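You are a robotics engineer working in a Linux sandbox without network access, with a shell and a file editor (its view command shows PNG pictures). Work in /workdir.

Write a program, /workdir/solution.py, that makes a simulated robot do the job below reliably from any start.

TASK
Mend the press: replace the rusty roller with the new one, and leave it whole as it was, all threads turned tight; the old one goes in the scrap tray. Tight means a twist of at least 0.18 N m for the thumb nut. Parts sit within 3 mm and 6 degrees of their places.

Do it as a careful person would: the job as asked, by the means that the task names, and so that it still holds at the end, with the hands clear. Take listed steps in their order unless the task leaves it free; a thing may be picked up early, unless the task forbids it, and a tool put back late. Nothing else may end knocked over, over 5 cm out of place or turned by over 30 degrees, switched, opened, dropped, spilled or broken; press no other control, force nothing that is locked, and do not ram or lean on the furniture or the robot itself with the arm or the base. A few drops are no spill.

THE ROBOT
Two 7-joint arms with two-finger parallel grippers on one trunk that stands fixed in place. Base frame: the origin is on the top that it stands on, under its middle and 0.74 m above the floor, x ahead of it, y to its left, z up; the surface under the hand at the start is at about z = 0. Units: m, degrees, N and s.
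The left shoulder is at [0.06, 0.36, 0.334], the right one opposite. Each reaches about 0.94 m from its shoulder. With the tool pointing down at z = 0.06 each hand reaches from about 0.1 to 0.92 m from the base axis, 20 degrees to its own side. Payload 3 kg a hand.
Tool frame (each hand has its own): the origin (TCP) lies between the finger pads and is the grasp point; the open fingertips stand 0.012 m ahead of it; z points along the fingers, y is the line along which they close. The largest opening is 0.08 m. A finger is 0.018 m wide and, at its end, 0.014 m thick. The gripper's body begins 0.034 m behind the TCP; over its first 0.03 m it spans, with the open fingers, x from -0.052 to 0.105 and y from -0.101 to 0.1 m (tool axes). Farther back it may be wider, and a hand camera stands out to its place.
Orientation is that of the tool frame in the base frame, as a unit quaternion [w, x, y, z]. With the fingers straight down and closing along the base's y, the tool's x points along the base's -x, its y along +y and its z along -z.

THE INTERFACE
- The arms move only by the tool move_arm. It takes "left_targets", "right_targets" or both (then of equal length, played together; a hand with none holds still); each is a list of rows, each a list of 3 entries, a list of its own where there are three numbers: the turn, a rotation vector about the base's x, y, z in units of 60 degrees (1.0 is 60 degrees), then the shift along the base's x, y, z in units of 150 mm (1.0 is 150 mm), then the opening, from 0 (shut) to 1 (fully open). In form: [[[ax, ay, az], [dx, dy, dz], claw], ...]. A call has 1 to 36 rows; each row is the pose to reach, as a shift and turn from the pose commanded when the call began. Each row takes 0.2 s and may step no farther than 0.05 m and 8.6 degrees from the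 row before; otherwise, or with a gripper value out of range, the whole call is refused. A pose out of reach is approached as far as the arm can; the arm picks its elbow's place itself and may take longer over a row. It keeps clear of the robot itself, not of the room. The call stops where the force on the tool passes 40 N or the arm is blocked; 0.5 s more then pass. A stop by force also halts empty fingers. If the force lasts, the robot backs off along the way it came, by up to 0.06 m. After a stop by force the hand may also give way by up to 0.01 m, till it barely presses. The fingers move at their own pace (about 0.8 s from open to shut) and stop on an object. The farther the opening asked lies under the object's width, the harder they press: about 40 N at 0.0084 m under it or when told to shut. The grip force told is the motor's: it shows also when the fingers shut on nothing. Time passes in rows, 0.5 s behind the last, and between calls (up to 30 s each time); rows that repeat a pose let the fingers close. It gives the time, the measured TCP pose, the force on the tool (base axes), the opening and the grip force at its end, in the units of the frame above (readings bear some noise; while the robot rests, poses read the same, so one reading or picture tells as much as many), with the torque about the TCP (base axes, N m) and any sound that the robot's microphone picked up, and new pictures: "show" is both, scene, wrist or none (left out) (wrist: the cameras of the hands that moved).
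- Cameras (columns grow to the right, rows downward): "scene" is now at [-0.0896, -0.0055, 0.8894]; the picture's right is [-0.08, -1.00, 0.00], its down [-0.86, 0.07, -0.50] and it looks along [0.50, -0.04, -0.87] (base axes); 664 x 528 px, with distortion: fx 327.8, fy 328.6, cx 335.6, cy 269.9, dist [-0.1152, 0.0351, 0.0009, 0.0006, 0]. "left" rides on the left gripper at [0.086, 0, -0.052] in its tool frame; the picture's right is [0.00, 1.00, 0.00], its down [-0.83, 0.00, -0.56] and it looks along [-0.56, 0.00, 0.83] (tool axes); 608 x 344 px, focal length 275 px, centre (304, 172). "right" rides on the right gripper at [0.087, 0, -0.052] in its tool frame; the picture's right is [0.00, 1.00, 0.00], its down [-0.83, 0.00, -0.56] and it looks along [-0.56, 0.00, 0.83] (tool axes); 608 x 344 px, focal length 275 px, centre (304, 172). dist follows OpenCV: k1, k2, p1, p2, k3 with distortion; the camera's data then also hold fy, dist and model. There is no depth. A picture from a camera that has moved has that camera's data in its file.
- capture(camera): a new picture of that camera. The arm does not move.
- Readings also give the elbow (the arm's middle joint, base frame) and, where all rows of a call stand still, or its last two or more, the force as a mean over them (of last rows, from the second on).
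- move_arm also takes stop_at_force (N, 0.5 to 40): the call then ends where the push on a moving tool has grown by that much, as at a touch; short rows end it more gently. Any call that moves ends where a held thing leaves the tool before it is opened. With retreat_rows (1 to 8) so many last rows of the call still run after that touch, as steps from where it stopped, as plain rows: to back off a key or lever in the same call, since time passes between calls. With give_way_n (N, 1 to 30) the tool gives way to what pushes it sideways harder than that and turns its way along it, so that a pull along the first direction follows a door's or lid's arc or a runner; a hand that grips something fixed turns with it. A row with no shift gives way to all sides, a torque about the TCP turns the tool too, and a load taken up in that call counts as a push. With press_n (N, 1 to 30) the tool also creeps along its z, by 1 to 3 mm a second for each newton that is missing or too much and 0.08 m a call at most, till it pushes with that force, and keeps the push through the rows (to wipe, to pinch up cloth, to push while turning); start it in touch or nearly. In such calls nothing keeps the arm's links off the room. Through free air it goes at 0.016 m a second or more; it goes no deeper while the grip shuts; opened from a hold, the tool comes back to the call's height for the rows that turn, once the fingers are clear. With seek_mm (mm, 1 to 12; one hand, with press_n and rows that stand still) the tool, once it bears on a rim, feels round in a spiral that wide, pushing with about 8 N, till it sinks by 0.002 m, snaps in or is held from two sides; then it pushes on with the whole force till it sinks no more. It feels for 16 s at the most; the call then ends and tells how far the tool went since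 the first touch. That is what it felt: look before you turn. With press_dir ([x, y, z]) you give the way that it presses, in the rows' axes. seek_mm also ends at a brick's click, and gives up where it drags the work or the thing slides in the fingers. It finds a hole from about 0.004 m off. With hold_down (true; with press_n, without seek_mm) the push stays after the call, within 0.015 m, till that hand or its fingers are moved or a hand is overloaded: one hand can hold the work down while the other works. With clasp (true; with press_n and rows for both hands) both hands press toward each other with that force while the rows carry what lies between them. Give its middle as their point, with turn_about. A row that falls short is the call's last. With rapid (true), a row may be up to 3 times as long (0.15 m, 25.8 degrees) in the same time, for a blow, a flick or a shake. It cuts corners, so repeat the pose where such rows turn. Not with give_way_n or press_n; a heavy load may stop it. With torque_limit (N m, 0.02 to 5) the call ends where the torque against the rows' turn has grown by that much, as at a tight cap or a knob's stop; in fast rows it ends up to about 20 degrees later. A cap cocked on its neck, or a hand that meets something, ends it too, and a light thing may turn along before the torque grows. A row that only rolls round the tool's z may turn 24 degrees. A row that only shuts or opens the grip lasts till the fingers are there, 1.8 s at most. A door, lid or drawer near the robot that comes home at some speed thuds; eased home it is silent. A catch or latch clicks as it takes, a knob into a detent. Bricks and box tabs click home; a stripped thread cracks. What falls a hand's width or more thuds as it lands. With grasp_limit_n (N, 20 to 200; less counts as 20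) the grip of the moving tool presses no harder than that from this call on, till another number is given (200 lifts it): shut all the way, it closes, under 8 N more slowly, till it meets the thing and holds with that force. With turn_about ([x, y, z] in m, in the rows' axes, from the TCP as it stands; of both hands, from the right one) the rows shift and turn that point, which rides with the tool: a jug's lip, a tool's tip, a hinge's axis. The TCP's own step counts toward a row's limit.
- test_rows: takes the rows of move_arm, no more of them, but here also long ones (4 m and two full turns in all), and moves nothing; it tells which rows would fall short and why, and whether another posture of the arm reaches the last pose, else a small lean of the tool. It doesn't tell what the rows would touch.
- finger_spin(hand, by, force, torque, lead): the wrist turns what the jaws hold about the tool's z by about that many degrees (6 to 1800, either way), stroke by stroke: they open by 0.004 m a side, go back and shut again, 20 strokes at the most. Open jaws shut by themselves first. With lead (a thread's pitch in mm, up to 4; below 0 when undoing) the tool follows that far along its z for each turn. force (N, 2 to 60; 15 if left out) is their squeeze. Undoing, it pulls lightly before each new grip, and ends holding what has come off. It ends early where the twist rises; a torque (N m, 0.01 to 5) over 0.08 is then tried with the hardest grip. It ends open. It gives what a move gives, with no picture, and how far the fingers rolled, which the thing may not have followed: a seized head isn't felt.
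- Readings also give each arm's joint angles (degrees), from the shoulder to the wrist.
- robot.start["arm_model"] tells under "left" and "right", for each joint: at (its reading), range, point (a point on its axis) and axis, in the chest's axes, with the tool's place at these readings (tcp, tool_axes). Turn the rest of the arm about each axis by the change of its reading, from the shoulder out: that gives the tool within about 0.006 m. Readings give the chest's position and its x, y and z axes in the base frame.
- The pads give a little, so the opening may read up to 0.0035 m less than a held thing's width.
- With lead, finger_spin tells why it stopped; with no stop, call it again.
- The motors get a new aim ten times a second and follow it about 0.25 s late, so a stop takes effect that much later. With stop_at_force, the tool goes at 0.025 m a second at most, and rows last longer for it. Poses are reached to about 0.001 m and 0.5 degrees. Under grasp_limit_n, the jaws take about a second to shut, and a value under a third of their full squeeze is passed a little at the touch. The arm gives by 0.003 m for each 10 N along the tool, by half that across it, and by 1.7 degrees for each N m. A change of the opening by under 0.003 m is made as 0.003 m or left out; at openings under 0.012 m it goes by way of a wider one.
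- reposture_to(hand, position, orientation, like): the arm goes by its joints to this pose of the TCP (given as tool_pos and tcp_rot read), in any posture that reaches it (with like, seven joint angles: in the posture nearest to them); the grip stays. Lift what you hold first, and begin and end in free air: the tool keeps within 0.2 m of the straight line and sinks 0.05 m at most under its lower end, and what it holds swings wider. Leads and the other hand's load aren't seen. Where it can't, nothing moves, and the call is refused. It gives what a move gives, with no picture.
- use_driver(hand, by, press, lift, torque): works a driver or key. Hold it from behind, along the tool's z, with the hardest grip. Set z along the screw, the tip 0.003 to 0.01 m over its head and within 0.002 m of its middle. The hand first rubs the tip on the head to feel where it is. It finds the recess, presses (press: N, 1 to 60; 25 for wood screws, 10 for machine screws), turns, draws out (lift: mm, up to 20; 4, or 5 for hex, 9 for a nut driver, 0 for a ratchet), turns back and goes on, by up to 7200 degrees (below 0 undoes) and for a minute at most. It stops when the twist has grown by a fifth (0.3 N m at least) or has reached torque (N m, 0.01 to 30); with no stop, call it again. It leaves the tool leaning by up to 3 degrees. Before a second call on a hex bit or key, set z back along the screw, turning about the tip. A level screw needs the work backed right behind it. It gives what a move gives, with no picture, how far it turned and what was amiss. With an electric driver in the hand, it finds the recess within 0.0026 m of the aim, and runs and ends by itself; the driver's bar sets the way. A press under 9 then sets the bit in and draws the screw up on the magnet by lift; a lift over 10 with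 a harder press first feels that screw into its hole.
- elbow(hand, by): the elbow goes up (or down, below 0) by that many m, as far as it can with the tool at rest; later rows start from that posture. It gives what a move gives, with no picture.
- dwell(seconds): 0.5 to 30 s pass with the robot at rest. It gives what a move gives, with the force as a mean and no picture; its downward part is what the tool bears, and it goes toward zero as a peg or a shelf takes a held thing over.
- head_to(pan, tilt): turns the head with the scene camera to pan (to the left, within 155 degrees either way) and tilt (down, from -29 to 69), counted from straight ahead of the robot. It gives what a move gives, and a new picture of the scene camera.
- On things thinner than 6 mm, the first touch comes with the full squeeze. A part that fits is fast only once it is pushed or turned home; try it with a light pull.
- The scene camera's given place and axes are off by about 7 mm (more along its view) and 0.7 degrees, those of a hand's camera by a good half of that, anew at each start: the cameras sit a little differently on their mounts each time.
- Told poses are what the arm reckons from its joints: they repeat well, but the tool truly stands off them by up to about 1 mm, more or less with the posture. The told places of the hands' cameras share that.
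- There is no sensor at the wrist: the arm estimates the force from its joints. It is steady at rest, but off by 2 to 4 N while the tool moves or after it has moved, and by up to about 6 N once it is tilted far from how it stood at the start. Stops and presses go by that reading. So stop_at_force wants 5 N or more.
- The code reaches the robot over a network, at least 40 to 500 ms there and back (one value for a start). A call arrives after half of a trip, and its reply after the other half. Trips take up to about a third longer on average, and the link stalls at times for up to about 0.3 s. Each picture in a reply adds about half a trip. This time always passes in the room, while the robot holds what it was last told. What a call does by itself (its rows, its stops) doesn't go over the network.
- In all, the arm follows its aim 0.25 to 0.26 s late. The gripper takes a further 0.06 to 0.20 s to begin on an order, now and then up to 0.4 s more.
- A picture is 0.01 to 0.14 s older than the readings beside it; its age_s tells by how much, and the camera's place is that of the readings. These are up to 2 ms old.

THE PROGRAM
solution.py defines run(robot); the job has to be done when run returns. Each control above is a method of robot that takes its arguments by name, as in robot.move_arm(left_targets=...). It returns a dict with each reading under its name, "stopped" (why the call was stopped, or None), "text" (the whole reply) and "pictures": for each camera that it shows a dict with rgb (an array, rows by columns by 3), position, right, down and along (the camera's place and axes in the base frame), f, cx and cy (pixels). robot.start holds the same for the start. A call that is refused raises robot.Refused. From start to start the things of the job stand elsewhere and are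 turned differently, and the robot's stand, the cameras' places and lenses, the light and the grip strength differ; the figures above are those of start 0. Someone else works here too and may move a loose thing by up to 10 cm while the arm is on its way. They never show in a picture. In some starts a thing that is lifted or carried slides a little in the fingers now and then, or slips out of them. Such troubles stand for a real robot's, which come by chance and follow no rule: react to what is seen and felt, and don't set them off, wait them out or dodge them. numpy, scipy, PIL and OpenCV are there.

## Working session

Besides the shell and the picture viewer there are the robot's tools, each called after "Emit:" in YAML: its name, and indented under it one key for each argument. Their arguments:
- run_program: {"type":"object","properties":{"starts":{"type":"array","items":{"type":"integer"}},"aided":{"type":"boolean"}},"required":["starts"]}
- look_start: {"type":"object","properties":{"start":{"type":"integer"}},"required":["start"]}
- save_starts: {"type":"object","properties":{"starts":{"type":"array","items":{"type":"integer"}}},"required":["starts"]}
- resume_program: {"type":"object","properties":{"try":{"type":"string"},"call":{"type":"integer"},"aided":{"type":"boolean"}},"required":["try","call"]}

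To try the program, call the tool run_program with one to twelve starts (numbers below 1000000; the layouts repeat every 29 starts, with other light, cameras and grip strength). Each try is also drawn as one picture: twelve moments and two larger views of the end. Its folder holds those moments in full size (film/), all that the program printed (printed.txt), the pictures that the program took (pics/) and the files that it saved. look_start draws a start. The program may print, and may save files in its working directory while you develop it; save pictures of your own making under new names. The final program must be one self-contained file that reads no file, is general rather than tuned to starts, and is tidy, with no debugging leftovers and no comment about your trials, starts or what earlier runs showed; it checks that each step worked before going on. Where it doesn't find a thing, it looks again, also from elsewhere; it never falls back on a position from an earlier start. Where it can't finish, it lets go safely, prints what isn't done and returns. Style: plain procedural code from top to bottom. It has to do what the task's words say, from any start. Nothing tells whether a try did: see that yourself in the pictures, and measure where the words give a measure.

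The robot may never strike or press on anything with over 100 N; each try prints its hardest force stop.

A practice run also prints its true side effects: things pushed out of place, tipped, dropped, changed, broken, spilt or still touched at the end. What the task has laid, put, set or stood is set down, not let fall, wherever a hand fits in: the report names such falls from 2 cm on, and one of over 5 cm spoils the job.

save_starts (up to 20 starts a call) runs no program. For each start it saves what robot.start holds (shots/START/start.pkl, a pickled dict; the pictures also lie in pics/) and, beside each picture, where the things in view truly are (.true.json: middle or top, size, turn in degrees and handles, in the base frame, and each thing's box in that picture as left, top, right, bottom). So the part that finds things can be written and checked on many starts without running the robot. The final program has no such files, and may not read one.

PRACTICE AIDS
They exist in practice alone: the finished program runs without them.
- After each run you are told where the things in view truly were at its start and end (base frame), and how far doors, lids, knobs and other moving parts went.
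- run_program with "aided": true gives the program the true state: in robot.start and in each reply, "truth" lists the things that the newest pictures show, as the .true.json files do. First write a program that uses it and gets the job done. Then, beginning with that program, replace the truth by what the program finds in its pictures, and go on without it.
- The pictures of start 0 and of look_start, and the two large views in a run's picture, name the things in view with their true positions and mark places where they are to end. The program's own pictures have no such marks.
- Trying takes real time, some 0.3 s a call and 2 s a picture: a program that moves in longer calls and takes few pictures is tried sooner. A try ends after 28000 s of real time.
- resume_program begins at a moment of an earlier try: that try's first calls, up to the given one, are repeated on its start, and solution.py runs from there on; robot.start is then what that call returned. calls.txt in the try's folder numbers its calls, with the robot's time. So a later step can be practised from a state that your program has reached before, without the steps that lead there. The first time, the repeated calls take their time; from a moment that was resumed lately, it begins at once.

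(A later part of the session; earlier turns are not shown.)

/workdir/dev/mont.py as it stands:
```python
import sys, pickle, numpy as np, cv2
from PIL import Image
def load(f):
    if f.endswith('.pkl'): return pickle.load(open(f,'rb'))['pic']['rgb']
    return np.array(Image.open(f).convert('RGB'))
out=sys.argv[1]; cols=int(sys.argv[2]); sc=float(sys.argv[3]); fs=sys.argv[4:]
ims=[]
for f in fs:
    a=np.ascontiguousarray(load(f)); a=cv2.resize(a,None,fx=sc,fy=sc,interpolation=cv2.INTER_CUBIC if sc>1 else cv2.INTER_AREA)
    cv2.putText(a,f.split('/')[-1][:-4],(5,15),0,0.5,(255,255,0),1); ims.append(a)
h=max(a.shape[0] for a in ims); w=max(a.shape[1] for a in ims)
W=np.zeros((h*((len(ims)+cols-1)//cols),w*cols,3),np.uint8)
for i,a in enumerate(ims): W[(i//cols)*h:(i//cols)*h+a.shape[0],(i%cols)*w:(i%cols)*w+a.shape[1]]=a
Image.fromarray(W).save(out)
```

Emit:
run_program:
  starts: [1,2,3,4,5,6]
  aided: true

```text
start 1: the program ran to its end; ended at 154 s after 112 calls; force stops 0; side effects: none; picture: runs/010_start1/film.png
truly, at the start (base frame, m): new roller middle [0.255, -0.29, 0.025], turned -90.0 degrees; top cover middle [0.305, -0.05, 0.156], turned -90.0 degrees; press scrap top [0.39, 0.18, 0.013], turned -90.0 degrees; leaflet middle [0.568, 0.22, 0.133], turned -90.0 degrees; scrap tray middle [0.39, 0.18, 0.023], turned -90.0 degrees; press crank middle [0.305, -0.062, 0.062], turned to -0.0 degrees (shut 0.0, open 360.0); die press frame middle [0.305, -0.05, 0.081], turned -90.0 degrees; project board middle [0.305, -0.05, 0.008], turned -90.0 degrees
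truly, at the end (base frame, m): new roller middle [0.383, 0.181, 0.029], turned -90.0 degrees; top plate middle [0.305, -0.05, 0.145], turned -90.0 degrees; top cover middle [0.415, -0.25, 0.034], turned -90.0 degrees; thumb nut middle [0.325, 0.01, 0.147], turned -90.0 degrees; thumb nut middle [0.285, -0.11, 0.147], turned -90.0 degrees; press scrap top [0.403, 0.179, 0.013], turned -90.0 degrees; press crank middle [0.305, -0.062, 0.062], turned to 0.0 degrees (shut 0.0, open 360.0); die press frame middle [0.305, -0.05, 0.081], turned -90.0 degrees; project board middle [0.305, -0.05, 0.008], turned -90.0 degrees; woodblock middle [0.275, -0.55, 0.012], turned -85.0 degrees; paint middle [0.27, -0.655, 0.025], turned -90.0 degrees; tray middle [0.43, -0.6, 0.013], turned -90.0 degrees
truly, parts that move: press crank turns from 0 (shut) to 360 (open) degrees: -0 at the start, -0 to -0 on the way, 0 at the end
.8]
grip         t=138.2 l p=[0.4021, 0.1788, 0.3834] ypr=[-89.8, -0.0, 0.2] F=[-0.9, 1.2, 0.2] T=[-0.16, -0.13, 0.11] gap=0.0 gf=33.8 stop=None j=[14.2, -31.3, 11.8, 141.1, 6.5, 69.6, -67.8]
       ['heard: thud, thud']
   IN D0 t=138.2 [  2.3 -20.1 354.3] [0.383, 0.181, 0.029] -90.0 161 0.0
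goto         t=139.9 l p=[0.4018, 0.179, 0.4207] ypr=[-89.8, -0.0, 0.2] F=[-0.6, 1.6, 0.5] T=[-0.25, -0.1, -0.18] gap=0.0 gf=34.3 stop=None j=[14.3, -32.0, 11.2, 136.2, 6.0, 75.2, -67.7]
   IN D1 t=139.9 [  2.1 -19.9 391.6] [0.383, 0.181, 0.029] -90.0 161 0.0
goto         t=141.8 l p=[0.402, 0.1789, 0.2397] ypr=[-90.0, 0.0, 0.2] F=[-1.0, 1.5, -0.3] T=[-0.3, -0.16, -0.03] gap=0.0 gf=33.9 stop=None j=[15.1, -20.7, 13.3, 155.0, 6.5, 45.3, -67.0]
   IN D2 t=141.8 [  2.1 -19.6 210.6] [0.383, 0.181, 0.029] -90.0 161 0.0
goto         t=145.0 l p=[0.3256, -0.2899, 0.2403] ypr=[-89.8, 0.5, -0.2] F=[0.9, 1.0, 0.2] T=[-0.27, 0.27, -0.13] gap=0.0 gf=33.8 stop=None j=[44.7, 35.9, 29.7, 85.4, -18.9, 64.2, -11.6]
   IN D3 t=145.0 [468.9  59.3 215.1] [0.383, 0.181, 0.029] -90.0 161 0.0
goto         t=146.9 l p=[0.3248, -0.2908, 0.0476] ypr=[-89.9, 0.2, -0.1] F=[0.9, -0.1, -0.4] T=[-0.07, -0.09, 0.04] gap=0.0 gf=33.8 stop=None j=[47.6, 52.7, 24.7, 86.8, -27.2, 46.8, -7.2]
   IN D4 t=146.9 [471.6  58.9  20.5] [0.383, 0.181, 0.029] -90.0 161 0.0
goto         t=149.5 l p=[0.3251, -0.2897, 0.0279] ypr=[-89.9, 0.2, 0.0] F=[0.0, 0.8, 2.3] T=[-0.22, -0.08, 0.17] gap=0.0 gf=33.6 stop=stopped in row 9 (left hand): the force on the tool changed by as much as was asked; the commanded pose now lies on the row's line, as far along as the tool got j=[48.2, 54.8, 23.9, 86.1, -27.8, 45.3, -7.0]
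       ["stopped in row 9 (left hand): the force on the tool changed by as much as was asked; the commanded pose now lies on the row's line, as far along as the tool got"]
grip         t=151.3 l p=[0.3249, -0.2898, 0.0279] ypr=[-89.9, 0.2, -0.1] F=[-0.4, 1.2, 1.5] T=[-0.25, -0.14, 0.15] gap=0.0495 gf=0.2 stop=None j=[48.2, 54.8, 23.9, 86.1, -27.8, 45.3, -6.9]
goto         t=152.3 l p=[0.3249, -0.2892, 0.0975] ypr=[-89.9, 0.2, 0.0] F=[-0.2, 1.8, -0.3] T=[-0.17, -0.15, -0.1] gap=0.0495 gf=0.1 stop=None j=[46.2, 47.2, 26.5, 88.8, -25.3, 50.2, -8.1]
   IN D5 t=152.3 [469.9  58.8  69.8] [0.383, 0.181, 0.029] -90.0 161 0.0495
goto         t=154.2 l p=[0.3249, -0.2898, 0.2601] ypr=[-89.8, 0.2, -0.1] F=[-0.5, 1.3, -0.7] T=[-0.25, -0.13, -0.06] gap=0.0495 gf=0.1 stop=None j=[43.9, 34.8, 31.1, 84.5, -18.8, 66.2, -11.7]

start 2: the program ran to its end; ended at 154 s after 120 calls; force stops 0; side effects: none; picture: runs/010_start2/film.png
truly, at the start (base frame, m): new roller middle [0.305, -0.29, 0.025], turned -90.0 degrees; top cover middle [0.355, -0.05, 0.156], turned -90.0 degrees; press scrap top [0.44, 0.18, 0.013], turned -90.0 degrees; leaflet middle [0.618, 0.22, 0.133], turned -90.0 degrees; woodblock middle [0.325, -0.55, 0.012], turned -85.0 degrees; press crank middle [0.355, -0.062, 0.062], turned to -0.0 degrees (shut 0.0, open 360.0); tray middle [0.48, -0.6, 0.013], turned -90.0 degrees; scrap tray middle [0.44, 0.18, 0.023], turned -90.0 degrees; die press frame middle [0.355, -0.05, 0.081], turned -90.0 degrees
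truly, at the end (base frame, m): new roller middle [0.436, 0.193, 0.029], turned -90.0 degrees; top plate middle [0.355, -0.05, 0.145], turned -90.0 degrees; top cover middle [0.464, -0.25, 0.034], turned -90.0 degrees; thumb nut middle [0.375, 0.01, 0.147], turned -90.0 degrees; thumb nut middle [0.335, -0.11, 0.147], turned -90.0 degrees; press scrap top [0.435, 0.188, 0.013], turned -90.0 degrees; press crank middle [0.355, -0.062, 0.062], turned to 0.0 degrees (shut 0.0, open 360.0); die press frame middle [0.355, -0.05, 0.081], turned -90.0 degrees; project board middle [0.355, -0.05, 0.008], turned -90.0 degrees; woodblock middle [0.325, -0.55, 0.012], turned -85.0 degrees; paint middle [0.32, -0.655, 0.025], turned -90.0 degrees; dabber middle [0.245, -0.605, 0.034], turned 90.0 degrees; tray middle [0.48, -0.6, 0.013], turned -90.0 degrees
truly, parts that move: press crank turns from 0 (shut) to 360 (open) degrees: -0 at the start, -0 to -0 on the way, 0 at the end
5.6, 137.0, 7.2, 68.9, -71.4]
grip         t=138.1 l p=[0.4351, 0.1857, 0.3815] ypr=[-90.2, 0.2, -0.4] F=[-0.4, 1.0, -0.7] T=[0.1, -0.15, -0.1] gap=0.0 gf=21.5 stop=None j=[7.3, -26.2, 15.6, 136.9, 7.2, 69.1, -71.4]
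       ['heard: thud']
   IN D0 t=138.1 [  5.8   3.4 352.5] [0.436, 0.193, 0.029] -90.0 7 0.0
goto         t=139.7 l p=[0.4349, 0.1854, 0.4207] ypr=[-90.1, 0.2, -0.3] F=[-1.2, 1.1, -0.3] T=[-0.06, -0.07, -0.03] gap=0.0 gf=21.2 stop=None j=[7.4, -27.1, 14.8, 131.9, 6.8, 74.9, -71.3]
   IN D1 t=139.7 [  6.5   3.3 391.7] [0.436, 0.193, 0.029] -90.0 7 0.0
goto         t=141.4 l p=[0.4352, 0.1863, 0.2395] ypr=[-90.0, 0.2, -0.4] F=[0.1, 1.1, 0.2] T=[0.0, 0.02, 0.16] gap=0.0 gf=21.3 stop=None j=[8.2, -15.7, 17.0, 150.0, 6.3, 45.7, -69.9]
   IN D2 t=141.4 [  5.8   2.3 210.5] [0.436, 0.193, 0.029] -90.0 7 0.0
goto         t=144.8 l p=[0.375, -0.2904, 0.2393] ypr=[-90.4, 0.1, -0.1] F=[-1.1, 0.8, 0.2] T=[-0.12, -0.09, 0.04] gap=0.0 gf=21.1 stop=None j=[41.4, 40.4, 31.4, 79.0, -21.6, 66.7, -15.2]
   IN D3 t=144.8 [483.5  57.9 210.9] [0.436, 0.193, 0.029] -90.0 7 0.0
goto         t=146.5 l p=[0.3746, -0.2901, 0.0486] ypr=[-90.5, 0.0, 0.0] F=[-1.0, -0.7, 0.0] T=[0.21, -0.26, -0.1] gap=0.0 gf=21.2 stop=None j=[44.9, 55.9, 25.0, 80.6, -27.4, 49.5, -12.2]
   IN D4 t=146.5 [483.6  57.3  19.6] [0.436, 0.193, 0.029] -90.0 7 0.0
goto         t=149.2 l p=[0.3754, -0.2897, 0.0274] ypr=[-90.4, -0.2, 0.0] F=[0.0, 2.5, -0.2] T=[-0.19, -0.12, 0.11] gap=0.0 gf=21.3 stop=stopped in row 10 (left hand): the force on the tool changed by as much as was asked; the commanded pose now lies on the row's line, as far along as the tool got j=[45.5, 58.2, 24.2, 79.6, -28.0, 48.1, -12.1]
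       ["stopped in row 10 (left hand): the force on the tool changed by as much as was asked; the commanded pose now lies on the row's line, as far along as the tool got"]
grip         t=151.2 l p=[0.3754, -0.2897, 0.0274] ypr=[-90.4, -0.2, 0.0] F=[-0.1, 1.8, -0.7] T=[-0.14, -0.05, 0.07] gap=0.05 gf=0.0 stop=None j=[45.5, 58.2, 24.2, 79.6, -28.0, 48.1, -12.1]
goto         t=152.2 l p=[0.3745, -0.2893, 0.0972] ypr=[-90.5, -0.2, 0.0] F=[0.3, 0.4, 0.9] T=[0.04, -0.13, -0.08] gap=0.05 gf=0.1 stop=None j=[43.8, 50.7, 26.5, 82.5, -25.7, 52.7, -13.0]
   IN D5 t=152.2 [483.   57.4  66.8] [0.436, 0.193, 0.029] -90.0 7 0.05
goto         t=153.9 l p=[0.3745, -0.2891, 0.2604] ypr=[-90.4, -0.2, 0.1] F=[-0.1, 0.9, -2.0] T=[0.07, -0.15, -0.1] gap=0.05 gf=0.0 stop=None j=[41.9, 38.5, 30.6, 78.6, -20.0, 68.0, -16.0]

start 3: the program ran to its end; ended at 169 s after 112 calls; force stops 0; side effects: none; picture: runs/010_start3/film.png
truly, at the start (base frame, m): new roller middle [0.305, -0.19, 0.025], turned -90.0 degrees; top cover middle [0.355, 0.05, 0.156], turned -90.0 degrees; press scrap top [0.44, 0.28, 0.013], turned -90.0 degrees; leaflet middle [0.618, 0.32, 0.133], turned -90.0 degrees; scrap tray middle [0.44, 0.28, 0.023], turned -90.0 degrees; press crank middle [0.355, 0.038, 0.062], turned to -0.0 degrees (shut 0.0, open 360.0)
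truly, at the end (base frame, m): new roller middle [0.443, 0.28, 0.029], turned -93.0 degrees; top plate middle [0.355, 0.05, 0.145], turned -90.0 degrees; top cover middle [0.465, -0.149, 0.034], turned -90.0 degrees; thumb nut middle [0.375, 0.11, 0.147], turned -90.0 degrees; thumb nut middle [0.335, -0.01, 0.147], turned -90.0 degrees; press scrap top [0.456, 0.28, 0.013], turned -90.0 degrees; press crank middle [0.355, 0.038, 0.062], turned to 0.0 degrees (shut 0.0, open 360.0); die press frame middle [0.355, 0.05, 0.081], turned -90.0 degrees; project board middle [0.355, 0.05, 0.008], turned -90.0 degrees; woodblock middle [0.325, -0.45, 0.012], turned -85.0 degrees; paint middle [0.32, -0.555, 0.025], turned -90.0 degrees; dabber middle [0.245, -0.505, 0.034], turned 90.0 degrees; tray middle [0.48, -0.5, 0.013], turned -90.0 degrees
truly, parts that move: press crank turns from 0 (shut) to 360 (open) degrees: -0 at the start, -0 to -0 on the way, 0 at the end
ip         t=150.4 l p=[0.4558, 0.2789, 0.3811] ypr=[-89.6, -0.4, -0.1] F=[-3.7, 0.8, -1.4] T=[0.08, -0.43, 0.05] gap=0.0 gf=32.2 stop=None j=[12.3, -27.3, -0.7, 138.9, 0.0, 68.4, -78.0]
       ['heard: thud, thud']
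   IN D0 t=150.4 [  3.7 -12.3 352.1] [0.443, 0.28, 0.029] -93.0 158 0.0
goto         t=152.4 l p=[0.4543, 0.2779, 0.4205] ypr=[-89.6, -0.4, -0.1] F=[-6.0, -1.6, 0.5] T=[0.16, -0.66, -0.01] gap=0.0 gf=32.4 stop=None j=[12.4, -28.3, -0.7, 133.9, 0.0, 74.4, -77.8]
   IN D1 t=152.4 [  4.9 -10.7 391.5] [0.443, 0.28, 0.029] -93.0 158 0.0
goto         t=154.6 l p=[0.455, 0.2779, 0.2397] ypr=[-89.6, -0.3, -0.0] F=[-1.9, 0.0, 0.2] T=[-0.13, -0.25, 0.13] gap=0.0 gf=32.5 stop=None j=[12.8, -17.1, -1.2, 152.2, -0.1, 44.8, -77.8]
   IN D2 t=154.6 [  3.4 -12.  210.7] [0.443, 0.28, 0.029] -93.0 158 0.0
goto         t=158.4 l p=[0.3751, -0.191, 0.24] ypr=[-90.2, 0.3, -0.0] F=[-0.6, 0.9, -0.1] T=[-0.22, -0.01, 0.1] gap=0.0 gf=32.5 stop=None j=[38.7, 22.0, 23.9, 104.8, -10.8, 55.7, -23.0]
   IN D3 t=158.4 [470.   66.6 213.7] [0.443, 0.28, 0.029] -93.0 158 0.0
goto         t=160.6 l p=[0.3754, -0.1894, 0.0488] ypr=[-90.2, 0.2, -0.0] F=[-2.0, 0.2, 0.4] T=[-0.06, -0.19, -0.04] gap=0.0 gf=32.6 stop=None j=[42.9, 40.8, 17.7, 106.5, -20.0, 35.9, -17.3]
   IN D4 t=160.6 [469.5  66.3  21.1] [0.443, 0.28, 0.029] -93.0 158 0.0
goto         t=163.6 l p=[0.3751, -0.1899, 0.0274] ypr=[-90.2, 0.2, -0.0] F=[-1.1, 0.3, 0.9] T=[-0.1, -0.11, 0.09] gap=0.0 gf=32.5 stop=stopped in row 9 (left hand): the force on the tool changed by as much as was asked; the commanded pose now lies on the row's line, as far along as the tool got j=[43.7, 43.4, 16.8, 105.5, -20.9, 34.3, -16.7]
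       ["stopped in row 9 (left hand): the force on the tool changed by as much as was asked; the commanded pose now lies on the row's line, as far along as the tool got"]
grip         t=165.5 l p=[0.3752, -0.1899, 0.0274] ypr=[-90.2, 0.2, -0.0] F=[-1.1, 0.1, 0.0] T=[-0.11, -0.11, 0.05] gap=0.0497 gf=0.2 stop=None j=[43.6, 43.4, 16.8, 105.5, -20.9, 34.2, -16.7]
goto         t=166.7 l p=[0.3748, -0.1891, 0.0973] ypr=[-90.2, 0.1, 0.1] F=[-2.6, -1.6, 1.0] T=[0.16, -0.42, 0.04] gap=0.0497 gf=0.0 stop=None j=[41.2, 35.1, 20.0, 107.9, -17.9, 40.1, -18.6]
   IN D5 t=166.7 [469.2  66.8  69.1] [0.443, 0.28, 0.029] -93.0 158 0.0497
goto         t=168.9 l p=[0.3749, -0.1892, 0.2604] ypr=[-90.3, 0.2, -0.0] F=[-4.2, 1.8, 0.4] T=[-0.15, -0.49, 0.05] gap=0.0497 gf=0.2 stop=None j=[37.4, 20.3, 25.3, 104.3, -10.2, 57.7, -23.5]

start 4: the program ran to its end; ended at 168 s after 112 calls; force stops 0; side effects: none; picture: runs/010_start4/film.png
truly, at the start (base frame, m): new roller middle [0.255, -0.24, 0.025], turned -90.0 degrees; top cover middle [0.305, 0.0, 0.156], turned -90.0 degrees; press scrap top [0.39, 0.23, 0.013], turned -90.0 degrees; leaflet middle [0.568, 0.27, 0.133], turned -90.0 degrees; scrap tray middle [0.39, 0.23, 0.023], turned -90.0 degrees; press crank middle [0.305, -0.012, 0.062], turned to -0.0 degrees (shut 0.0, open 360.0); die press frame middle [0.305, 0.0, 0.081], turned -90.0 degrees
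truly, at the end (base frame, m): new roller middle [0.386, 0.243, 0.029], turned -83.0 degrees; top plate middle [0.305, 0.0, 0.145], turned -90.0 degrees; top cover middle [0.415, -0.201, 0.034], turned -90.0 degrees; thumb nut middle [0.325, 0.06, 0.147], turned -90.0 degrees; thumb nut middle [0.285, -0.06, 0.147], turned -90.0 degrees; press scrap top [0.39, 0.23, 0.013], turned -91.0 degrees; press crank middle [0.305, -0.012, 0.062], turned to 0.0 degrees (shut 0.0, open 360.0); die press frame middle [0.305, 0.0, 0.081], turned -90.0 degrees; project board middle [0.305, 0.0, 0.008], turned -90.0 degrees; woodblock middle [0.275, -0.5, 0.012], turned -85.0 degrees; paint middle [0.27, -0.605, 0.025], turned -90.0 degrees; tray middle [0.43, -0.55, 0.013], turned -90.0 degrees
truly, parts that move: press crank turns from 0 (shut) to 360 (open) degrees: -0 at the start, -0 to -0 on the way, 0 at the end
.7, 5.9, 69.0, -73.5]
grip         t=149.5 l p=[0.3899, 0.2294, 0.3687] ypr=[-90.3, 0.2, 0.1] F=[-1.3, -1.3, 0.0] T=[0.16, -0.26, 0.07] gap=0.0 gf=26.7 stop=None j=[10.9, -36.9, 9.3, 147.5, 5.8, 69.1, -73.9]
       ['heard: thud, thud']
   IN D0 t=149.5 [ 12.1  -4.5 339.7] [0.386, 0.243, 0.029] -83.0 90 0.0
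goto         t=151.5 l p=[0.3897, 0.2282, 0.4065] ypr=[-90.3, 0.2, 0.1] F=[-0.6, -1.6, 0.1] T=[0.21, -0.13, -0.05] gap=0.0 gf=26.7 stop=None j=[11.0, -37.7, 8.8, 142.5, 5.4, 74.9, -73.7]
   IN D1 t=151.5 [ 13.2  -4.3 377.6] [0.386, 0.243, 0.029] -83.0 90 0.0
goto         t=153.7 l p=[0.3901, 0.2296, 0.2403] ypr=[-90.2, 0.2, 0.1] F=[-0.3, -1.2, -0.2] T=[0.33, -0.01, 0.08] gap=0.0 gf=26.5 stop=None j=[12.0, -26.9, 10.3, 160.3, 6.1, 46.4, -73.2]
   IN D2 t=153.7 [ 12.5  -4.4 211.3] [0.386, 0.243, 0.029] -83.0 90 0.0
goto         t=157.3 l p=[0.3248, -0.2404, 0.2395] ypr=[-90.2, 0.2, 0.1] F=[-0.1, -0.6, 0.3] T=[0.18, 0.0, 0.21] gap=0.0 gf=26.3 stop=None j=[36.5, 28.0, 34.4, 99.2, -18.3, 58.6, -12.7]
   IN D3 t=157.3 [482.7  59.5 212.6] [0.386, 0.243, 0.029] -83.0 90 0.0
goto         t=159.4 l p=[0.3257, -0.2397, 0.0488] ypr=[-90.1, 0.0, 0.2] F=[-0.1, -2.0, -0.3] T=[0.28, 0.07, 0.07] gap=0.0 gf=26.6 stop=None j=[42.6, 45.8, 25.5, 100.2, -28.5, 40.5, -6.7]
   IN D4 t=159.4 [482.8  59.6  20. ] [0.386, 0.243, 0.029] -83.0 90 0.0
goto         t=162.6 l p=[0.325, -0.2401, 0.0272] ypr=[-90.1, 0.0, 0.2] F=[0.4, -0.3, 1.0] T=[0.05, 0.0, 0.21] gap=0.0 gf=26.4 stop=stopped in row 10 (left hand): the force on the tool changed by as much as was asked; the commanded pose now lies on the row's line, as far along as the tool got j=[43.6, 48.3, 24.3, 99.3, -29.5, 38.8, -6.1]
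       ["stopped in row 10 (left hand): the force on the tool changed by as much as was asked; the commanded pose now lies on the row's line, as far along as the tool got"]
grip         t=164.4 l p=[0.3245, -0.2398, 0.0272] ypr=[-90.0, 0.0, 0.2] F=[-0.1, 0.6, 0.2] T=[0.01, 0.03, 0.16] gap=0.0499 gf=0.0 stop=None j=[43.7, 48.2, 24.2, 99.5, -29.5, 38.7, -5.9]
goto         t=165.6 l p=[0.3245, -0.2389, 0.0967] ypr=[-90.0, 0.0, 0.2] F=[-0.3, -1.2, 0.1] T=[0.24, -0.1, -0.01] gap=0.0499 gf=0.0 stop=None j=[41.0, 40.3, 27.8, 102.1, -25.9, 44.0, -7.9]
   IN D5 t=165.6 [481.9  61.3  67.9] [0.386, 0.243, 0.029] -83.0 90 0.0499
goto         t=167.7 l p=[0.3248, -0.239, 0.2604] ypr=[-90.0, 0.0, 0.2] F=[0.2, -1.5, 1.1] T=[0.28, -0.11, -0.07] gap=0.0499 gf=0.1 stop=None j=[36.6, 26.0, 34.2, 98.6, -16.7, 60.4, -13.6]

start 5: the program ran to its end; ended at 175 s after 104 calls; force stops 0; side effects: none; picture: runs/010_start5/film.png
truly, at the start (base frame, m): new roller middle [0.305, -0.24, 0.025], turned -90.0 degrees; top cover middle [0.355, 0.0, 0.156], turned -90.0 degrees; press scrap top [0.44, 0.23, 0.013], turned -90.0 degrees; leaflet middle [0.618, 0.27, 0.133], turned -90.0 degrees; scrap tray middle [0.44, 0.23, 0.023], turned -90.0 degrees; press crank middle [0.355, -0.012, 0.062], turned to -0.0 degrees (shut 0.0, open 360.0)
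truly, at the end (base frame, m): new roller middle [0.305, -0.242, 0.025], turned -90.0 degrees; top plate middle [0.355, 0.0, 0.145], turned -90.0 degrees; top cover middle [0.465, -0.199, 0.034], turned -90.0 degrees; thumb nut middle [0.375, 0.06, 0.147], turned -90.0 degrees; thumb nut middle [0.335, -0.06, 0.147], turned -90.0 degrees; press scrap top [0.243, -0.246, 0.013], turned -91.0 degrees; scrap tray middle [0.243, -0.246, 0.023], turned -91.0 degrees; press crank middle [0.355, -0.012, 0.062], turned to 0.0 degrees (shut 0.0, open 360.0); die press frame middle [0.355, 0.0, 0.081], turned -90.0 degrees; project board middle [0.355, 0.0, 0.008], turned -90.0 degrees; woodblock middle [0.325, -0.5, 0.012], turned -85.0 degrees; paint middle [0.32, -0.605, 0.025], turned -90.0 degrees; dabber middle [0.245, -0.555, 0.034], turned 90.0 degrees; tray middle [0.48, -0.55, 0.013], turned -90.0 degrees
truly, parts that move: press crank turns from 0 (shut) to 360 (open) degrees: -0 at the start, -0 to -0 on the way, 0 at the end
 line, as far along as the tool got"]
grip         t=158.0 l p=[0.3051, -0.2423, 0.0643] ypr=[-90.5, 0.1, 0.1] F=[0.2, -1.0, 1.2] T=[0.16, 0.17, 0.19] gap=0.0 gf=31.4 stop=None j=[43.2, 43.4, 26.6, 102.2, -28.1, 41.1, -5.3]
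   IN D0 t=158.0 [ 0.2 -0.2 39.3] [0.305, -0.242, 0.025] -90.0 11 0.0
goto         t=159.5 l p=[0.3055, -0.2416, 0.0681] ypr=[-90.3, 0.0, 0.2] F=[0.9, -1.2, -0.1] T=[0.02, 0.19, 0.13] gap=0.0 gf=31.8 stop=None j=[43.0, 42.8, 26.8, 102.5, -27.9, 41.3, -5.4]
   IN D1 t=159.5 [-0.4 -0.6 43.1] [0.305, -0.242, 0.025] -90.0 11 0.0
goto         t=161.9 l p=[0.3046, -0.2416, 0.2402] ypr=[-90.5, 0.0, 0.2] F=[0.4, -0.8, -0.2] T=[0.1, 0.05, 0.03] gap=0.0 gf=31.5 stop=None j=[37.6, 26.6, 34.5, 101.2, -17.7, 57.6, -11.6]
   IN D2 t=161.9 [-4.000e-01 -2.000e-01  2.152e+02] [0.305, -0.242, 0.025] -90.0 11 0.0
goto         t=163.7 l p=[0.3748, -0.2408, 0.2401] ypr=[-90.0, 0.1, -0.1] F=[0.4, -1.1, 0.9] T=[-0.06, 0.14, 0.17] gap=0.0 gf=32.0 stop=None j=[35.8, 31.5, 32.1, 93.2, -18.5, 60.8, -16.8]
   IN D3 t=163.7 [ -1.5 -69.5 215.2] [0.305, -0.242, 0.025] -90.0 11 0.0
goto         t=166.0 l p=[0.3755, -0.2403, 0.0477] ypr=[-89.8, 0.1, 0.1] F=[1.9, -0.9, 1.3] T=[0.07, 0.32, 0.09] gap=0.0 gf=31.1 stop=None j=[40.9, 48.7, 24.3, 94.3, -27.2, 43.0, -11.8]
   IN D4 t=166.0 [ -1.5 -70.5  22.6] [0.305, -0.242, 0.025] -90.0 11 0.0
goto         t=169.2 l p=[0.3742, -0.2401, 0.0272] ypr=[-90.0, 0.1, 0.1] F=[1.3, -1.1, 2.1] T=[0.05, 0.2, 0.17] gap=0.0 gf=31.8 stop=stopped in row 9 (left hand): the force on the tool changed by as much as was asked; the commanded pose now lies on the row's line, as far along as the tool got j=[41.7, 51.0, 23.3, 93.5, -27.9, 41.4, -11.4]
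       ["stopped in row 9 (left hand): the force on the tool changed by as much as was asked; the commanded pose now lies on the row's line, as far along as the tool got"]
grip         t=171.3 l p=[0.3765, -0.2394, 0.0295] ypr=[-89.6, -0.1, -0.4] F=[2.6, -1.9, 5.3] T=[0.11, 0.18, 0.03] gap=0.0498 gf=0.2 stop=None j=[41.1, 50.9, 23.8, 93.5, -27.4, 41.7, -11.8]
goto         t=172.6 l p=[0.3749, -0.2393, 0.0963] ypr=[-89.8, -0.2, -0.0] F=[0.8, -1.3, -1.3] T=[0.06, 0.12, -0.03] gap=0.05 gf=0.1 stop=None j=[39.3, 43.3, 26.4, 96.1, -24.8, 46.4, -12.9]
   IN D5 t=172.6 [ -2.3 -69.9  71.3] [0.305, -0.242, 0.025] -90.0 11 0.05
goto         t=175.0 l p=[0.3752, -0.2391, 0.2609] ypr=[-89.8, -0.2, -0.0] F=[0.8, 0.2, 0.4] T=[0.14, 0.0, -0.13] gap=0.05 gf=0.0 stop=None j=[35.9, 29.7, 31.9, 92.5, -17.1, 62.6, -17.5]

start 6: the program ran to its end; ended at 143 s after 112 calls; force stops 0; side effects: none; picture: runs/010_start6/film.png
truly, at the start (base frame, m): new roller middle [0.255, -0.29, 0.025], turned -90.0 degrees; top cover middle [0.305, -0.05, 0.156], turned -90.0 degrees; press scrap top [0.39, 0.18, 0.013], turned -90.0 degrees; leaflet middle [0.568, 0.22, 0.133], turned -90.0 degrees; scrap tray middle [0.39, 0.18, 0.023], turned -90.0 degrees; tray middle [0.43, -0.6, 0.013], turned -90.0 degrees; press crank middle [0.305, -0.062, 0.062], turned to -0.0 degrees (shut 0.0, open 360.0); woodblock middle [0.275, -0.55, 0.012], turned -85.0 degrees; die press frame middle [0.305, -0.05, 0.081], turned -90.0 degrees
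truly, at the end (base frame, m): new roller middle [0.406, 0.182, 0.029], turned -90.0 degrees; top plate middle [0.305, -0.05, 0.145], turned -90.0 degrees; top cover middle [0.414, -0.249, 0.034], turned -90.0 degrees; thumb nut middle [0.325, 0.01, 0.147], turned -90.0 degrees; thumb nut middle [0.285, -0.11, 0.147], turned -90.0 degrees; press scrap top [0.401, 0.182, 0.013], turned -90.0 degrees; press crank middle [0.305, -0.062, 0.062], turned to 0.0 degrees (shut 0.0, open 360.0); die press frame middle [0.305, -0.05, 0.081], turned -90.0 degrees; project board middle [0.305, -0.05, 0.008], turned -90.0 degrees; woodblock middle [0.275, -0.55, 0.012], turned -85.0 degrees; paint middle [0.27, -0.655, 0.025], turned -90.0 degrees; tray middle [0.43, -0.6, 0.013], turned -90.0 degrees
truly, parts that move: press crank turns from 0 (shut) to 360 (open) degrees: -0 at the start, -0 to -0 on the way, 0 at the end
69.4, -69.5]
grip         t=127.9 l p=[0.4013, 0.1814, 0.3792] ypr=[-90.0, 0.1, -0.1] F=[-0.6, 0.9, 0.9] T=[-0.28, -0.04, 0.1] gap=0.0 gf=28.7 stop=None j=[11.0, -31.7, 14.4, 141.7, 8.0, 69.5, -69.5]
       ['heard: thud']
   IN D0 t=127.9 [1.000e-01 5.200e+00 3.502e+02] [0.406, 0.182, 0.029] -90.0 4 0.0
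goto         t=129.4 l p=[0.4011, 0.1807, 0.4173] ypr=[-90.0, 0.0, 0.0] F=[-0.7, 1.6, 0.0] T=[-0.39, -0.07, 0.03] gap=0.0 gf=29.4 stop=None j=[9.9, -32.7, 14.6, 136.7, 8.1, 75.3, -69.8]
   IN D1 t=129.4 [  1.3   4.9 388.3] [0.406, 0.182, 0.029] -90.0 4 0.0
goto         t=131.1 l p=[0.4002, 0.1809, 0.2389] ypr=[-90.0, 0.2, -0.2] F=[-0.4, 1.2, 1.4] T=[-0.43, -0.07, 0.16] gap=0.0 gf=28.7 stop=None j=[11.0, -21.3, 17.5, 155.2, 8.7, 45.8, -68.8]
   IN D2 t=131.1 [  0.5   6.4 209.9] [0.406, 0.182, 0.029] -90.0 4 0.0
goto         t=134.4 l p=[0.3254, -0.2902, 0.24] ypr=[-89.8, -0.0, 0.3] F=[-0.3, 1.7, 0.7] T=[-0.26, -0.07, 0.16] gap=0.0 gf=28.4 stop=None j=[42.3, 36.4, 32.8, 86.0, -21.3, 63.7, -10.4]
   IN D3 t=134.4 [472.   80.7 211.5] [0.406, 0.182, 0.029] -90.0 4 0.0
goto         t=136.1 l p=[0.3246, -0.2904, 0.0485] ypr=[-90.0, -0.2, 0.3] F=[-1.0, 2.2, 0.8] T=[-0.31, -0.04, -0.04] gap=0.0 gf=28.9 stop=None j=[45.7, 53.1, 27.0, 87.2, -30.2, 46.8, -5.6]
   IN D4 t=136.1 [472.5  81.3  18.6] [0.406, 0.182, 0.029] -90.0 4 0.0
goto         t=138.8 l p=[0.3256, -0.2893, 0.0265] ypr=[-89.8, -0.2, 0.3] F=[-0.2, 0.5, 2.0] T=[-0.12, 0.03, 0.01] gap=0.0 gf=28.4 stop=stopped in row 10 (left hand): the force on the tool changed by as much as was asked; the commanded pose now lies on the row's line, as far along as the tool got j=[46.4, 55.4, 26.0, 86.3, -30.9, 45.2, -5.3]
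       ["stopped in row 10 (left hand): the force on the tool changed by as much as was asked; the commanded pose now lies on the row's line, as far along as the tool got"]
grip         t=140.4 l p=[0.3251, -0.2899, 0.0264] ypr=[-89.8, -0.2, 0.3] F=[0.2, -0.1, 0.5] T=[-0.12, 0.03, -0.04] gap=0.0498 gf=0.0 stop=None j=[46.5, 55.5, 26.0, 86.2, -30.9, 45.3, -5.3]
goto         t=141.4 l p=[0.325, -0.2894, 0.0967] ypr=[-89.8, -0.2, 0.4] F=[-0.4, 1.5, 0.1] T=[-0.39, -0.03, -0.1] gap=0.0498 gf=0.0 stop=None j=[44.4, 47.8, 28.8, 89.1, -28.1, 50.0, -6.5]
   IN D5 t=141.4 [471.5  81.9  66.3] [0.406, 0.182, 0.029] -90.0 4 0.0498
goto         t=143.1 l p=[0.3257, -0.2892, 0.2598] ypr=[-89.8, -0.2, 0.2] F=[0.1, 0.6, 1.0] T=[-0.24, -0.08, 0.05] gap=0.0498 gf=0.1 stop=None j=[41.7, 35.2, 33.8, 85.2, -20.8, 65.7, -10.7]
```

```bash
cd /workdir; for s in 1 5; do echo == $s; grep -E "IN |MOVED|heard|reach" runs/010_start$s/printed.txt | cut -c1-170; done; for s in 2 3 4 6; do echo == $s; grep -E "IN [ABC][0-4]|MOVED|heard" runs/010_start$s/printed.txt | cut -c1-75| sed 's/ \[0\.[0-9]*,.*//' | tr -s ' ' | tr '\n' ';'; echo; done
```

```text
== 1
   IN Apre0 t=18.9 [-0.4  0.6 81.6] [0.305, -0.05, 0.156] -90.0 0 0.045
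   IN A0 t=23.9 [-0.1  0.6 22.3] [0.304, -0.05, 0.156] -90.0 0 0.0135
   IN A1 t=25.6 [ 0.5  0.4 21.9] [0.305, -0.051, 0.196] -90.0 0 0.0135
   IN A2 t=27.5 [ 0.4  0.3 21.7] [0.306, -0.05, 0.218] -90.0 0 0.0135
   IN A3 t=30.3 [-0.1  0.4 21.9] [0.223, 0.15, 0.219] -90.0 0 0.0135
   IN A4 t=32.1 [ 0.1  0.3 22.1] [0.225, 0.15, 0.054] -90.0 0 0.0135
   IN A5 t=37.9 [ 0.4  0.2 92.1] [0.225, 0.15, 0.034] -90.0 0 0.0445
   IN Bpre0 t=57.6 [-0.8  0.3 82. ] [0.225, 0.15, 0.034] -90.0 0 0.0445
   IN B0 t=62.7 [ 0.4  0.4 22.3] [0.225, 0.15, 0.034] -90.0 0 0.0135
   IN B1 t=64.4 [ 0.1  0.2 22.5] [0.225, 0.15, 0.073] -90.0 0 0.0135
   IN B2 t=66.0 [ 0.6  0.5 22.3] [0.224, 0.149, 0.218] -90.0 0 0.0135
   IN B3 t=69.4 [-0.1  0.  22. ] [0.415, -0.25, 0.218] -90.0 0 0.0135
   IN B4 t=71.3 [ 0.5 -0.2 23.2] [0.416, -0.25, 0.053] -90.0 0 0.0135
   IN B5 t=76.8 [ 0.6  0.1 92. ] [0.415, -0.25, 0.034] -90.0 0 0.0445
   IN Cpre0 t=100.0 [-0.  -0.2 63.5] [0.255, -0.29, 0.025] -90.0 11 0.05
   IN C0 t=105.2 [-0.8  0.6  3. ] [0.255, -0.29, 0.025] -90.0 11 0.031
   IN C1 t=107.0 [-0.6 -0.   3.7] [0.255, -0.291, 0.064] -90.0 11 0.031
   IN C2 t=108.8 [-0.9 -0.   3.2] [0.255, -0.291, 0.237] -90.0 11 0.031
   IN C3 t=112.5 [-1.   0.3  3. ] [0.39, 0.179, 0.237] -90.0 11 0.031
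   IN C4 t=114.3 [-0.9 -0.5  3. ] [0.39, 0.179, 0.049] -90.0 11 0.031
   IN C5 t=119.9 [-0.3  3.1  2.7] [0.392, 0.18, 0.097] -90.0 0 0.0467
   IN Dpre0 t=124.9 [-0.8  4.4  3.1] [0.399, 0.179, 0.318] -90.0 4 0.0467
MOVED new roller [0.395 0.18  0.258] {'name': 'new roller', 'centre': [0.399, 0.179, 0.318], 'size': [0.138, 0.032, 0.032], 'yaw': -90.0, 'tilt': 4, 'foot_top_z': [0.301,
   IN Dpre1 t=128.7 [-0.4  3.4  2.7] [0.402, 0.179, 0.378] -90.0 1 0.0467
MOVED new roller [0.399 0.179 0.318] {'name': 'new roller', 'centre': [0.402, 0.179, 0.378], 'size': [0.138, 0.032, 0.032], 'yaw': -90.0, 'tilt': 1, 'foot_top_z': [0.361,
   IN Dpre2 t=133.0 [-1.4  5.3  2.6] [0.407, 0.178, 0.437] -90.0 6 0.0467
MOVED new roller [0.402 0.179 0.378] {'name': 'new roller', 'centre': [0.407, 0.178, 0.437], 'size': [0.138, 0.032, 0.032], 'yaw': -90.0, 'tilt': 6, 'foot_top_z': [0.42, 
       ['heard: thud, thud']
   IN D0 t=138.2 [  2.3 -20.1 354.3] [0.383, 0.181, 0.029] -90.0 161 0.0
   IN D1 t=139.9 [  2.1 -19.9 391.6] [0.383, 0.181, 0.029] -90.0 161 0.0
   IN D2 t=141.8 [  2.1 -19.6 210.6] [0.383, 0.181, 0.029] -90.0 161 0.0
   IN D3 t=145.0 [468.9  59.3 215.1] [0.383, 0.181, 0.029] -90.0 161 0.0
   IN D4 t=146.9 [471.6  58.9  20.5] [0.383, 0.181, 0.029] -90.0 161 0.0
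   IN D5 t=152.3 [469.9  58.8  69.8] [0.383, 0.181, 0.029] -90.0 161 0.0495
== 5
   IN Apre0 t=21.2 [ 0.1 -1.3 82.2] [0.355, 0.0, 0.156] -90.0 0 0.045
   IN A0 t=27.1 [ 0.1  0.2 21.9] [0.355, 0.0, 0.156] -90.0 0 0.0136
   IN A1 t=29.4 [-0.1  0.3 21.9] [0.355, 0.0, 0.196] -90.0 0 0.0136
   IN A2 t=31.0 [-0.4  0.2 21.8] [0.355, 0.0, 0.218] -90.0 0 0.0136
   IN A3 t=33.6 [ 0.9  0.5 21.8] [0.274, 0.2, 0.218] -90.0 0 0.0136
   IN A4 t=36.0 [ 0.7  0.  21.3] [0.275, 0.199, 0.055] -90.0 0 0.0136
   IN A5 t=42.5 [-0.6  0.5 91.4] [0.275, 0.2, 0.034] -90.0 0 0.0446
   IN Bpre0 t=64.5 [-0.6  0.3 81.9] [0.275, 0.2, 0.034] -90.0 0 0.0446
   IN B0 t=70.3 [ 0.3  0.9 22.3] [0.274, 0.2, 0.034] -90.0 0 0.0136
   IN B1 t=72.5 [ 0.4  0.6 21.6] [0.275, 0.2, 0.074] -90.0 0 0.0136
   IN B2 t=74.6 [ 0.4  0.7 21.9] [0.274, 0.199, 0.218] -90.0 0 0.0136
   IN B3 t=78.5 [-0.3  0.1 22.4] [0.465, -0.2, 0.218] -90.0 1 0.0136
   IN B4 t=80.9 [-0.3  0.3 22. ] [0.465, -0.199, 0.054] -90.0 0 0.0136
   IN B5 t=87.3 [-0.7  0.5 92.4] [0.465, -0.199, 0.034] -90.0 0 0.0446
   IN Cpre0 t=114.5 [-0.2 -0.8 63. ] [0.305, -0.24, 0.025] -90.0 11 0.05
   IN C0 t=121.1 [0.2 1.4 3.5] [0.306, -0.24, 0.025] -90.0 11 0.0311
   IN C1 t=123.3 [0.4 0.7 4. ] [0.306, -0.24, 0.064] -90.0 11 0.0311
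       ['heard: thud', 'stopped in row 5 (left hand): the held thing left the tool; the commanded pose is now the measured one']
   IN C2 t=125.8 [ -1.5   1.1 215.4] [0.305, -0.242, 0.025] -90.0 10 0.0
   IN C3 t=129.8 [-471.7 -135.9  215.1] [0.305, -0.242, 0.025] -90.0 10 0.0
   IN C4 t=132.2 [-471.3 -137.    26.5] [0.305, -0.242, 0.025] -90.0 10 0.0
   IN C5 t=143.6 [-470.7 -137.8   69.4] [0.305, -0.242, 0.025] -90.0 11 0.0409
   IN Dpre0 t=153.1 [ 0.2 -0.2 62.9] [0.305, -0.242, 0.025] -90.0 11 0.0468
   IN D0 t=158.0 [ 0.2 -0.2 39.3] [0.305, -0.242, 0.025] -90.0 11 0.0
   IN D1 t=159.5 [-0.4 -0.6 43.1] [0.305, -0.242, 0.025] -90.0 11 0.0
   IN D2 t=161.9 [-4.000e-01 -2.000e-01  2.152e+02] [0.305, -0.242, 0.025] -90.0 11 0.0
   IN D3 t=163.7 [ -1.5 -69.5 215.2] [0.305, -0.242, 0.025] -90.0 11 0.0
   IN D4 t=166.0 [ -1.5 -70.5  22.6] [0.305, -0.242, 0.025] -90.0 11 0.0
   IN D5 t=172.6 [ -2.3 -69.9  71.3] [0.305, -0.242, 0.025] -90.0 11 0.05
== 2
 IN A0 t=22.6 [ 0.3 0.7 22.3]; IN A1 t=24.2 [ 0.5 0.2 22. ]; IN A2 t=25.1 [ 0.1 0.4 21.8]; IN A3 t=27.1 [ 0.8 0.2 22. ]; IN A4 t=29.0 [ 0.6 0.5 22.2];MOVED top cover [0.275 0.149 0.034] {'name': 'top cover', 'centre':;MOVED top cover [0.331 0.18 0.034] {'name': 'top cover', 'centre':; IN B0 t=65.5 [ 0.5 0.5 22.6]; IN B1 t=67.1 [ 0.3 0.2 22.7]; IN B2 t=68.6 [ 0.3 0.3 27. ]; IN B3 t=72.5 [ 0.6 0.8 26. ]; IN B4 t=75.0 [-0.1 0.8 25.8]; IN C0 t=107.2 [ 0.2 -0.7 2.9]; IN C1 t=108.9 [0.3 0.3 2.9]; IN C2 t=110.6 [ 0.2 -0.7 2.9]; IN C3 t=114.0 [ 1.8 -0.6 3.5]; IN C4 t=115.7 [ 1.6 -0.5 3.7];MOVED new roller [0.438 0.181 0.258] {'name': 'new roller', 'centre': [0.43;MOVED new roller [0.436 0.184 0.318] {'name': 'new roller', 'centre': [0.43;MOVED new roller [0.435 0.186 0.377] {'name': 'new roller', 'centre': [0.43; ['heard: thud'];
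== 3
 IN A0 t=25.1 [ 0.3 0.6 22.3]; IN A1 t=27.1 [ 0.5 0.2 22.5]; IN A2 t=28.5 [ 0.4 0.2 22.6]; IN A3 t=30.9 [-0. 0.5 21.8]; IN A4 t=33.2 [ 0.7 0.2 21.8]; IN B0 t=66.1 [-0.1 0.2 23. ]; IN B1 t=68.1 [ 0. -0.2 22.9]; IN B2 t=70.1 [-0.8 0. 22.5]; IN B3 t=73.8 [-0.1 -0.3 23.3]; IN B4 t=76.0 [-0.4 0.6 22.8]; IN C0 t=112.7 [-0.3 0. 3. ]; IN C1 t=114.9 [0.1 0.3 3.2]; IN C2 t=117.2 [-1.2 0.4 2.2]; IN C3 t=121.2 [-0.3 0.1 3. ]; IN C4 t=123.5 [-0.5 0.1 2.5];MOVED new roller [0.444 0.28 0.257] {'name': 'new roller', 'centre': [0.44;MOVED new roller [0.449 0.279 0.317] {'name': 'new roller', 'centre': [0.45;MOVED new roller [0.455 0.278 0.377] {'name': 'new roller', 'centre': [0.45; ['heard: thud, thud'];
== 4
 IN A0 t=25.9 [-0.1 -0. 21.6]; IN A1 t=28.1 [-0.3 -0.3 21.1]; IN A2 t=29.4 [ 0.5 -0.1 22. ]; IN A3 t=32.0 [-0.3 -0.6 21.8]; IN A4 t=34.1 [ 0.1 -0.5 21.1]; IN B0 t=66.0 [ 0.3 -0.7 22.3]; IN B1 t=68.0 [ 0.5 -0.3 23. ]; IN B2 t=70.0 [ 0.2 -1. 21.8]; IN B3 t=74.2 [ 0.3 -0.2 22.5]; IN B4 t=76.5 [ 0.6 0.3 22.5]; IN C0 t=113.7 [ 0.1 -0.3 3.1]; IN C1 t=115.6 [-0.7 0.8 3.4]; IN C2 t=117.7 [-0.5 0.6 3.2]; IN C3 t=121.5 [ 0.4 -0.3 6.5]; IN C4 t=123.7 [-0.3 -0.1 7.2];MOVED new roller [0.389 0.23 0.253] {'name': 'new roller', 'centre': [0.38;MOVED new roller [0.388 0.229 0.309] {'name': 'new roller', 'centre': [0.39;MOVED new roller [0.39 0.229 0.364] {'name': 'new roller', 'centre': [0.39; ['heard: thud, thud'];
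== 6
 IN A0 t=22.9 [ 0.2 0. 22.4]; IN A1 t=24.4 [-0. 0. 22.]; IN A2 t=25.3 [ 0.3 0. 22.1]; IN A3 t=27.4 [ 0.1 -0.1 22.3]; IN A4 t=29.2 [ 0.7 0. 22.2]; IN B0 t=57.3 [ 0. 0.2 21.9]; IN B1 t=59.1 [ 0. -0.1 22.5]; IN B2 t=60.6 [-0.2 0.2 22.6]; IN B3 t=63.9 [-1.4 0.3 22.1]; IN B4 t=65.7 [-0.9 1.3 22.3]; IN C0 t=98.0 [-0.5 -0.5 3.1]; IN C1 t=99.5 [-1. 0.1 3. ]; IN C2 t=101.2 [-0.6 -0.5 3.5]; IN C3 t=104.5 [-1. 0.1 3.3]; IN C4 t=106.2 [-0.6 -0.4 4.5];MOVED new roller [0.392 0.18 0.256] {'name': 'new roller', 'centre': [0.39;MOVED new roller [0.396 0.181 0.315] {'name': 'new roller', 'centre': [0.40;MOVED new roller [0.401 0.181 0.374] {'name': 'new roller', 'centre': [0.40; ['heard: thud'];
```

```bash
cd /workdir; python3 - <<'EOF'
import pickle,glob
ks=set()
for f in glob.glob('shots/*/start.pkl'):
    d=pickle.load(open(f,'rb'))
    for h in('left','right'): p=d['pictures'][h]; ks.add((tuple(p.keys()),p['rgb'].shape,p['f'],p['cx'],p['cy']))
print(ks)
EOF
python3 dev/mont.py v/m.png 4 0.72 $(for s in 1 2 3 4 5 6; do echo runs/010_start$s/r0.pkl runs/010_start$s/r5.pkl runs/010_start$s/l1.pkl runs/010_start$s/C3.pkl; done)
```

```text
{(('position', 'right', 'down', 'along', 'f', 'cx', 'cy', 'age_s', 'rgb'), (344, 608, 3), 275.4, 304.0, 172.0)}
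```

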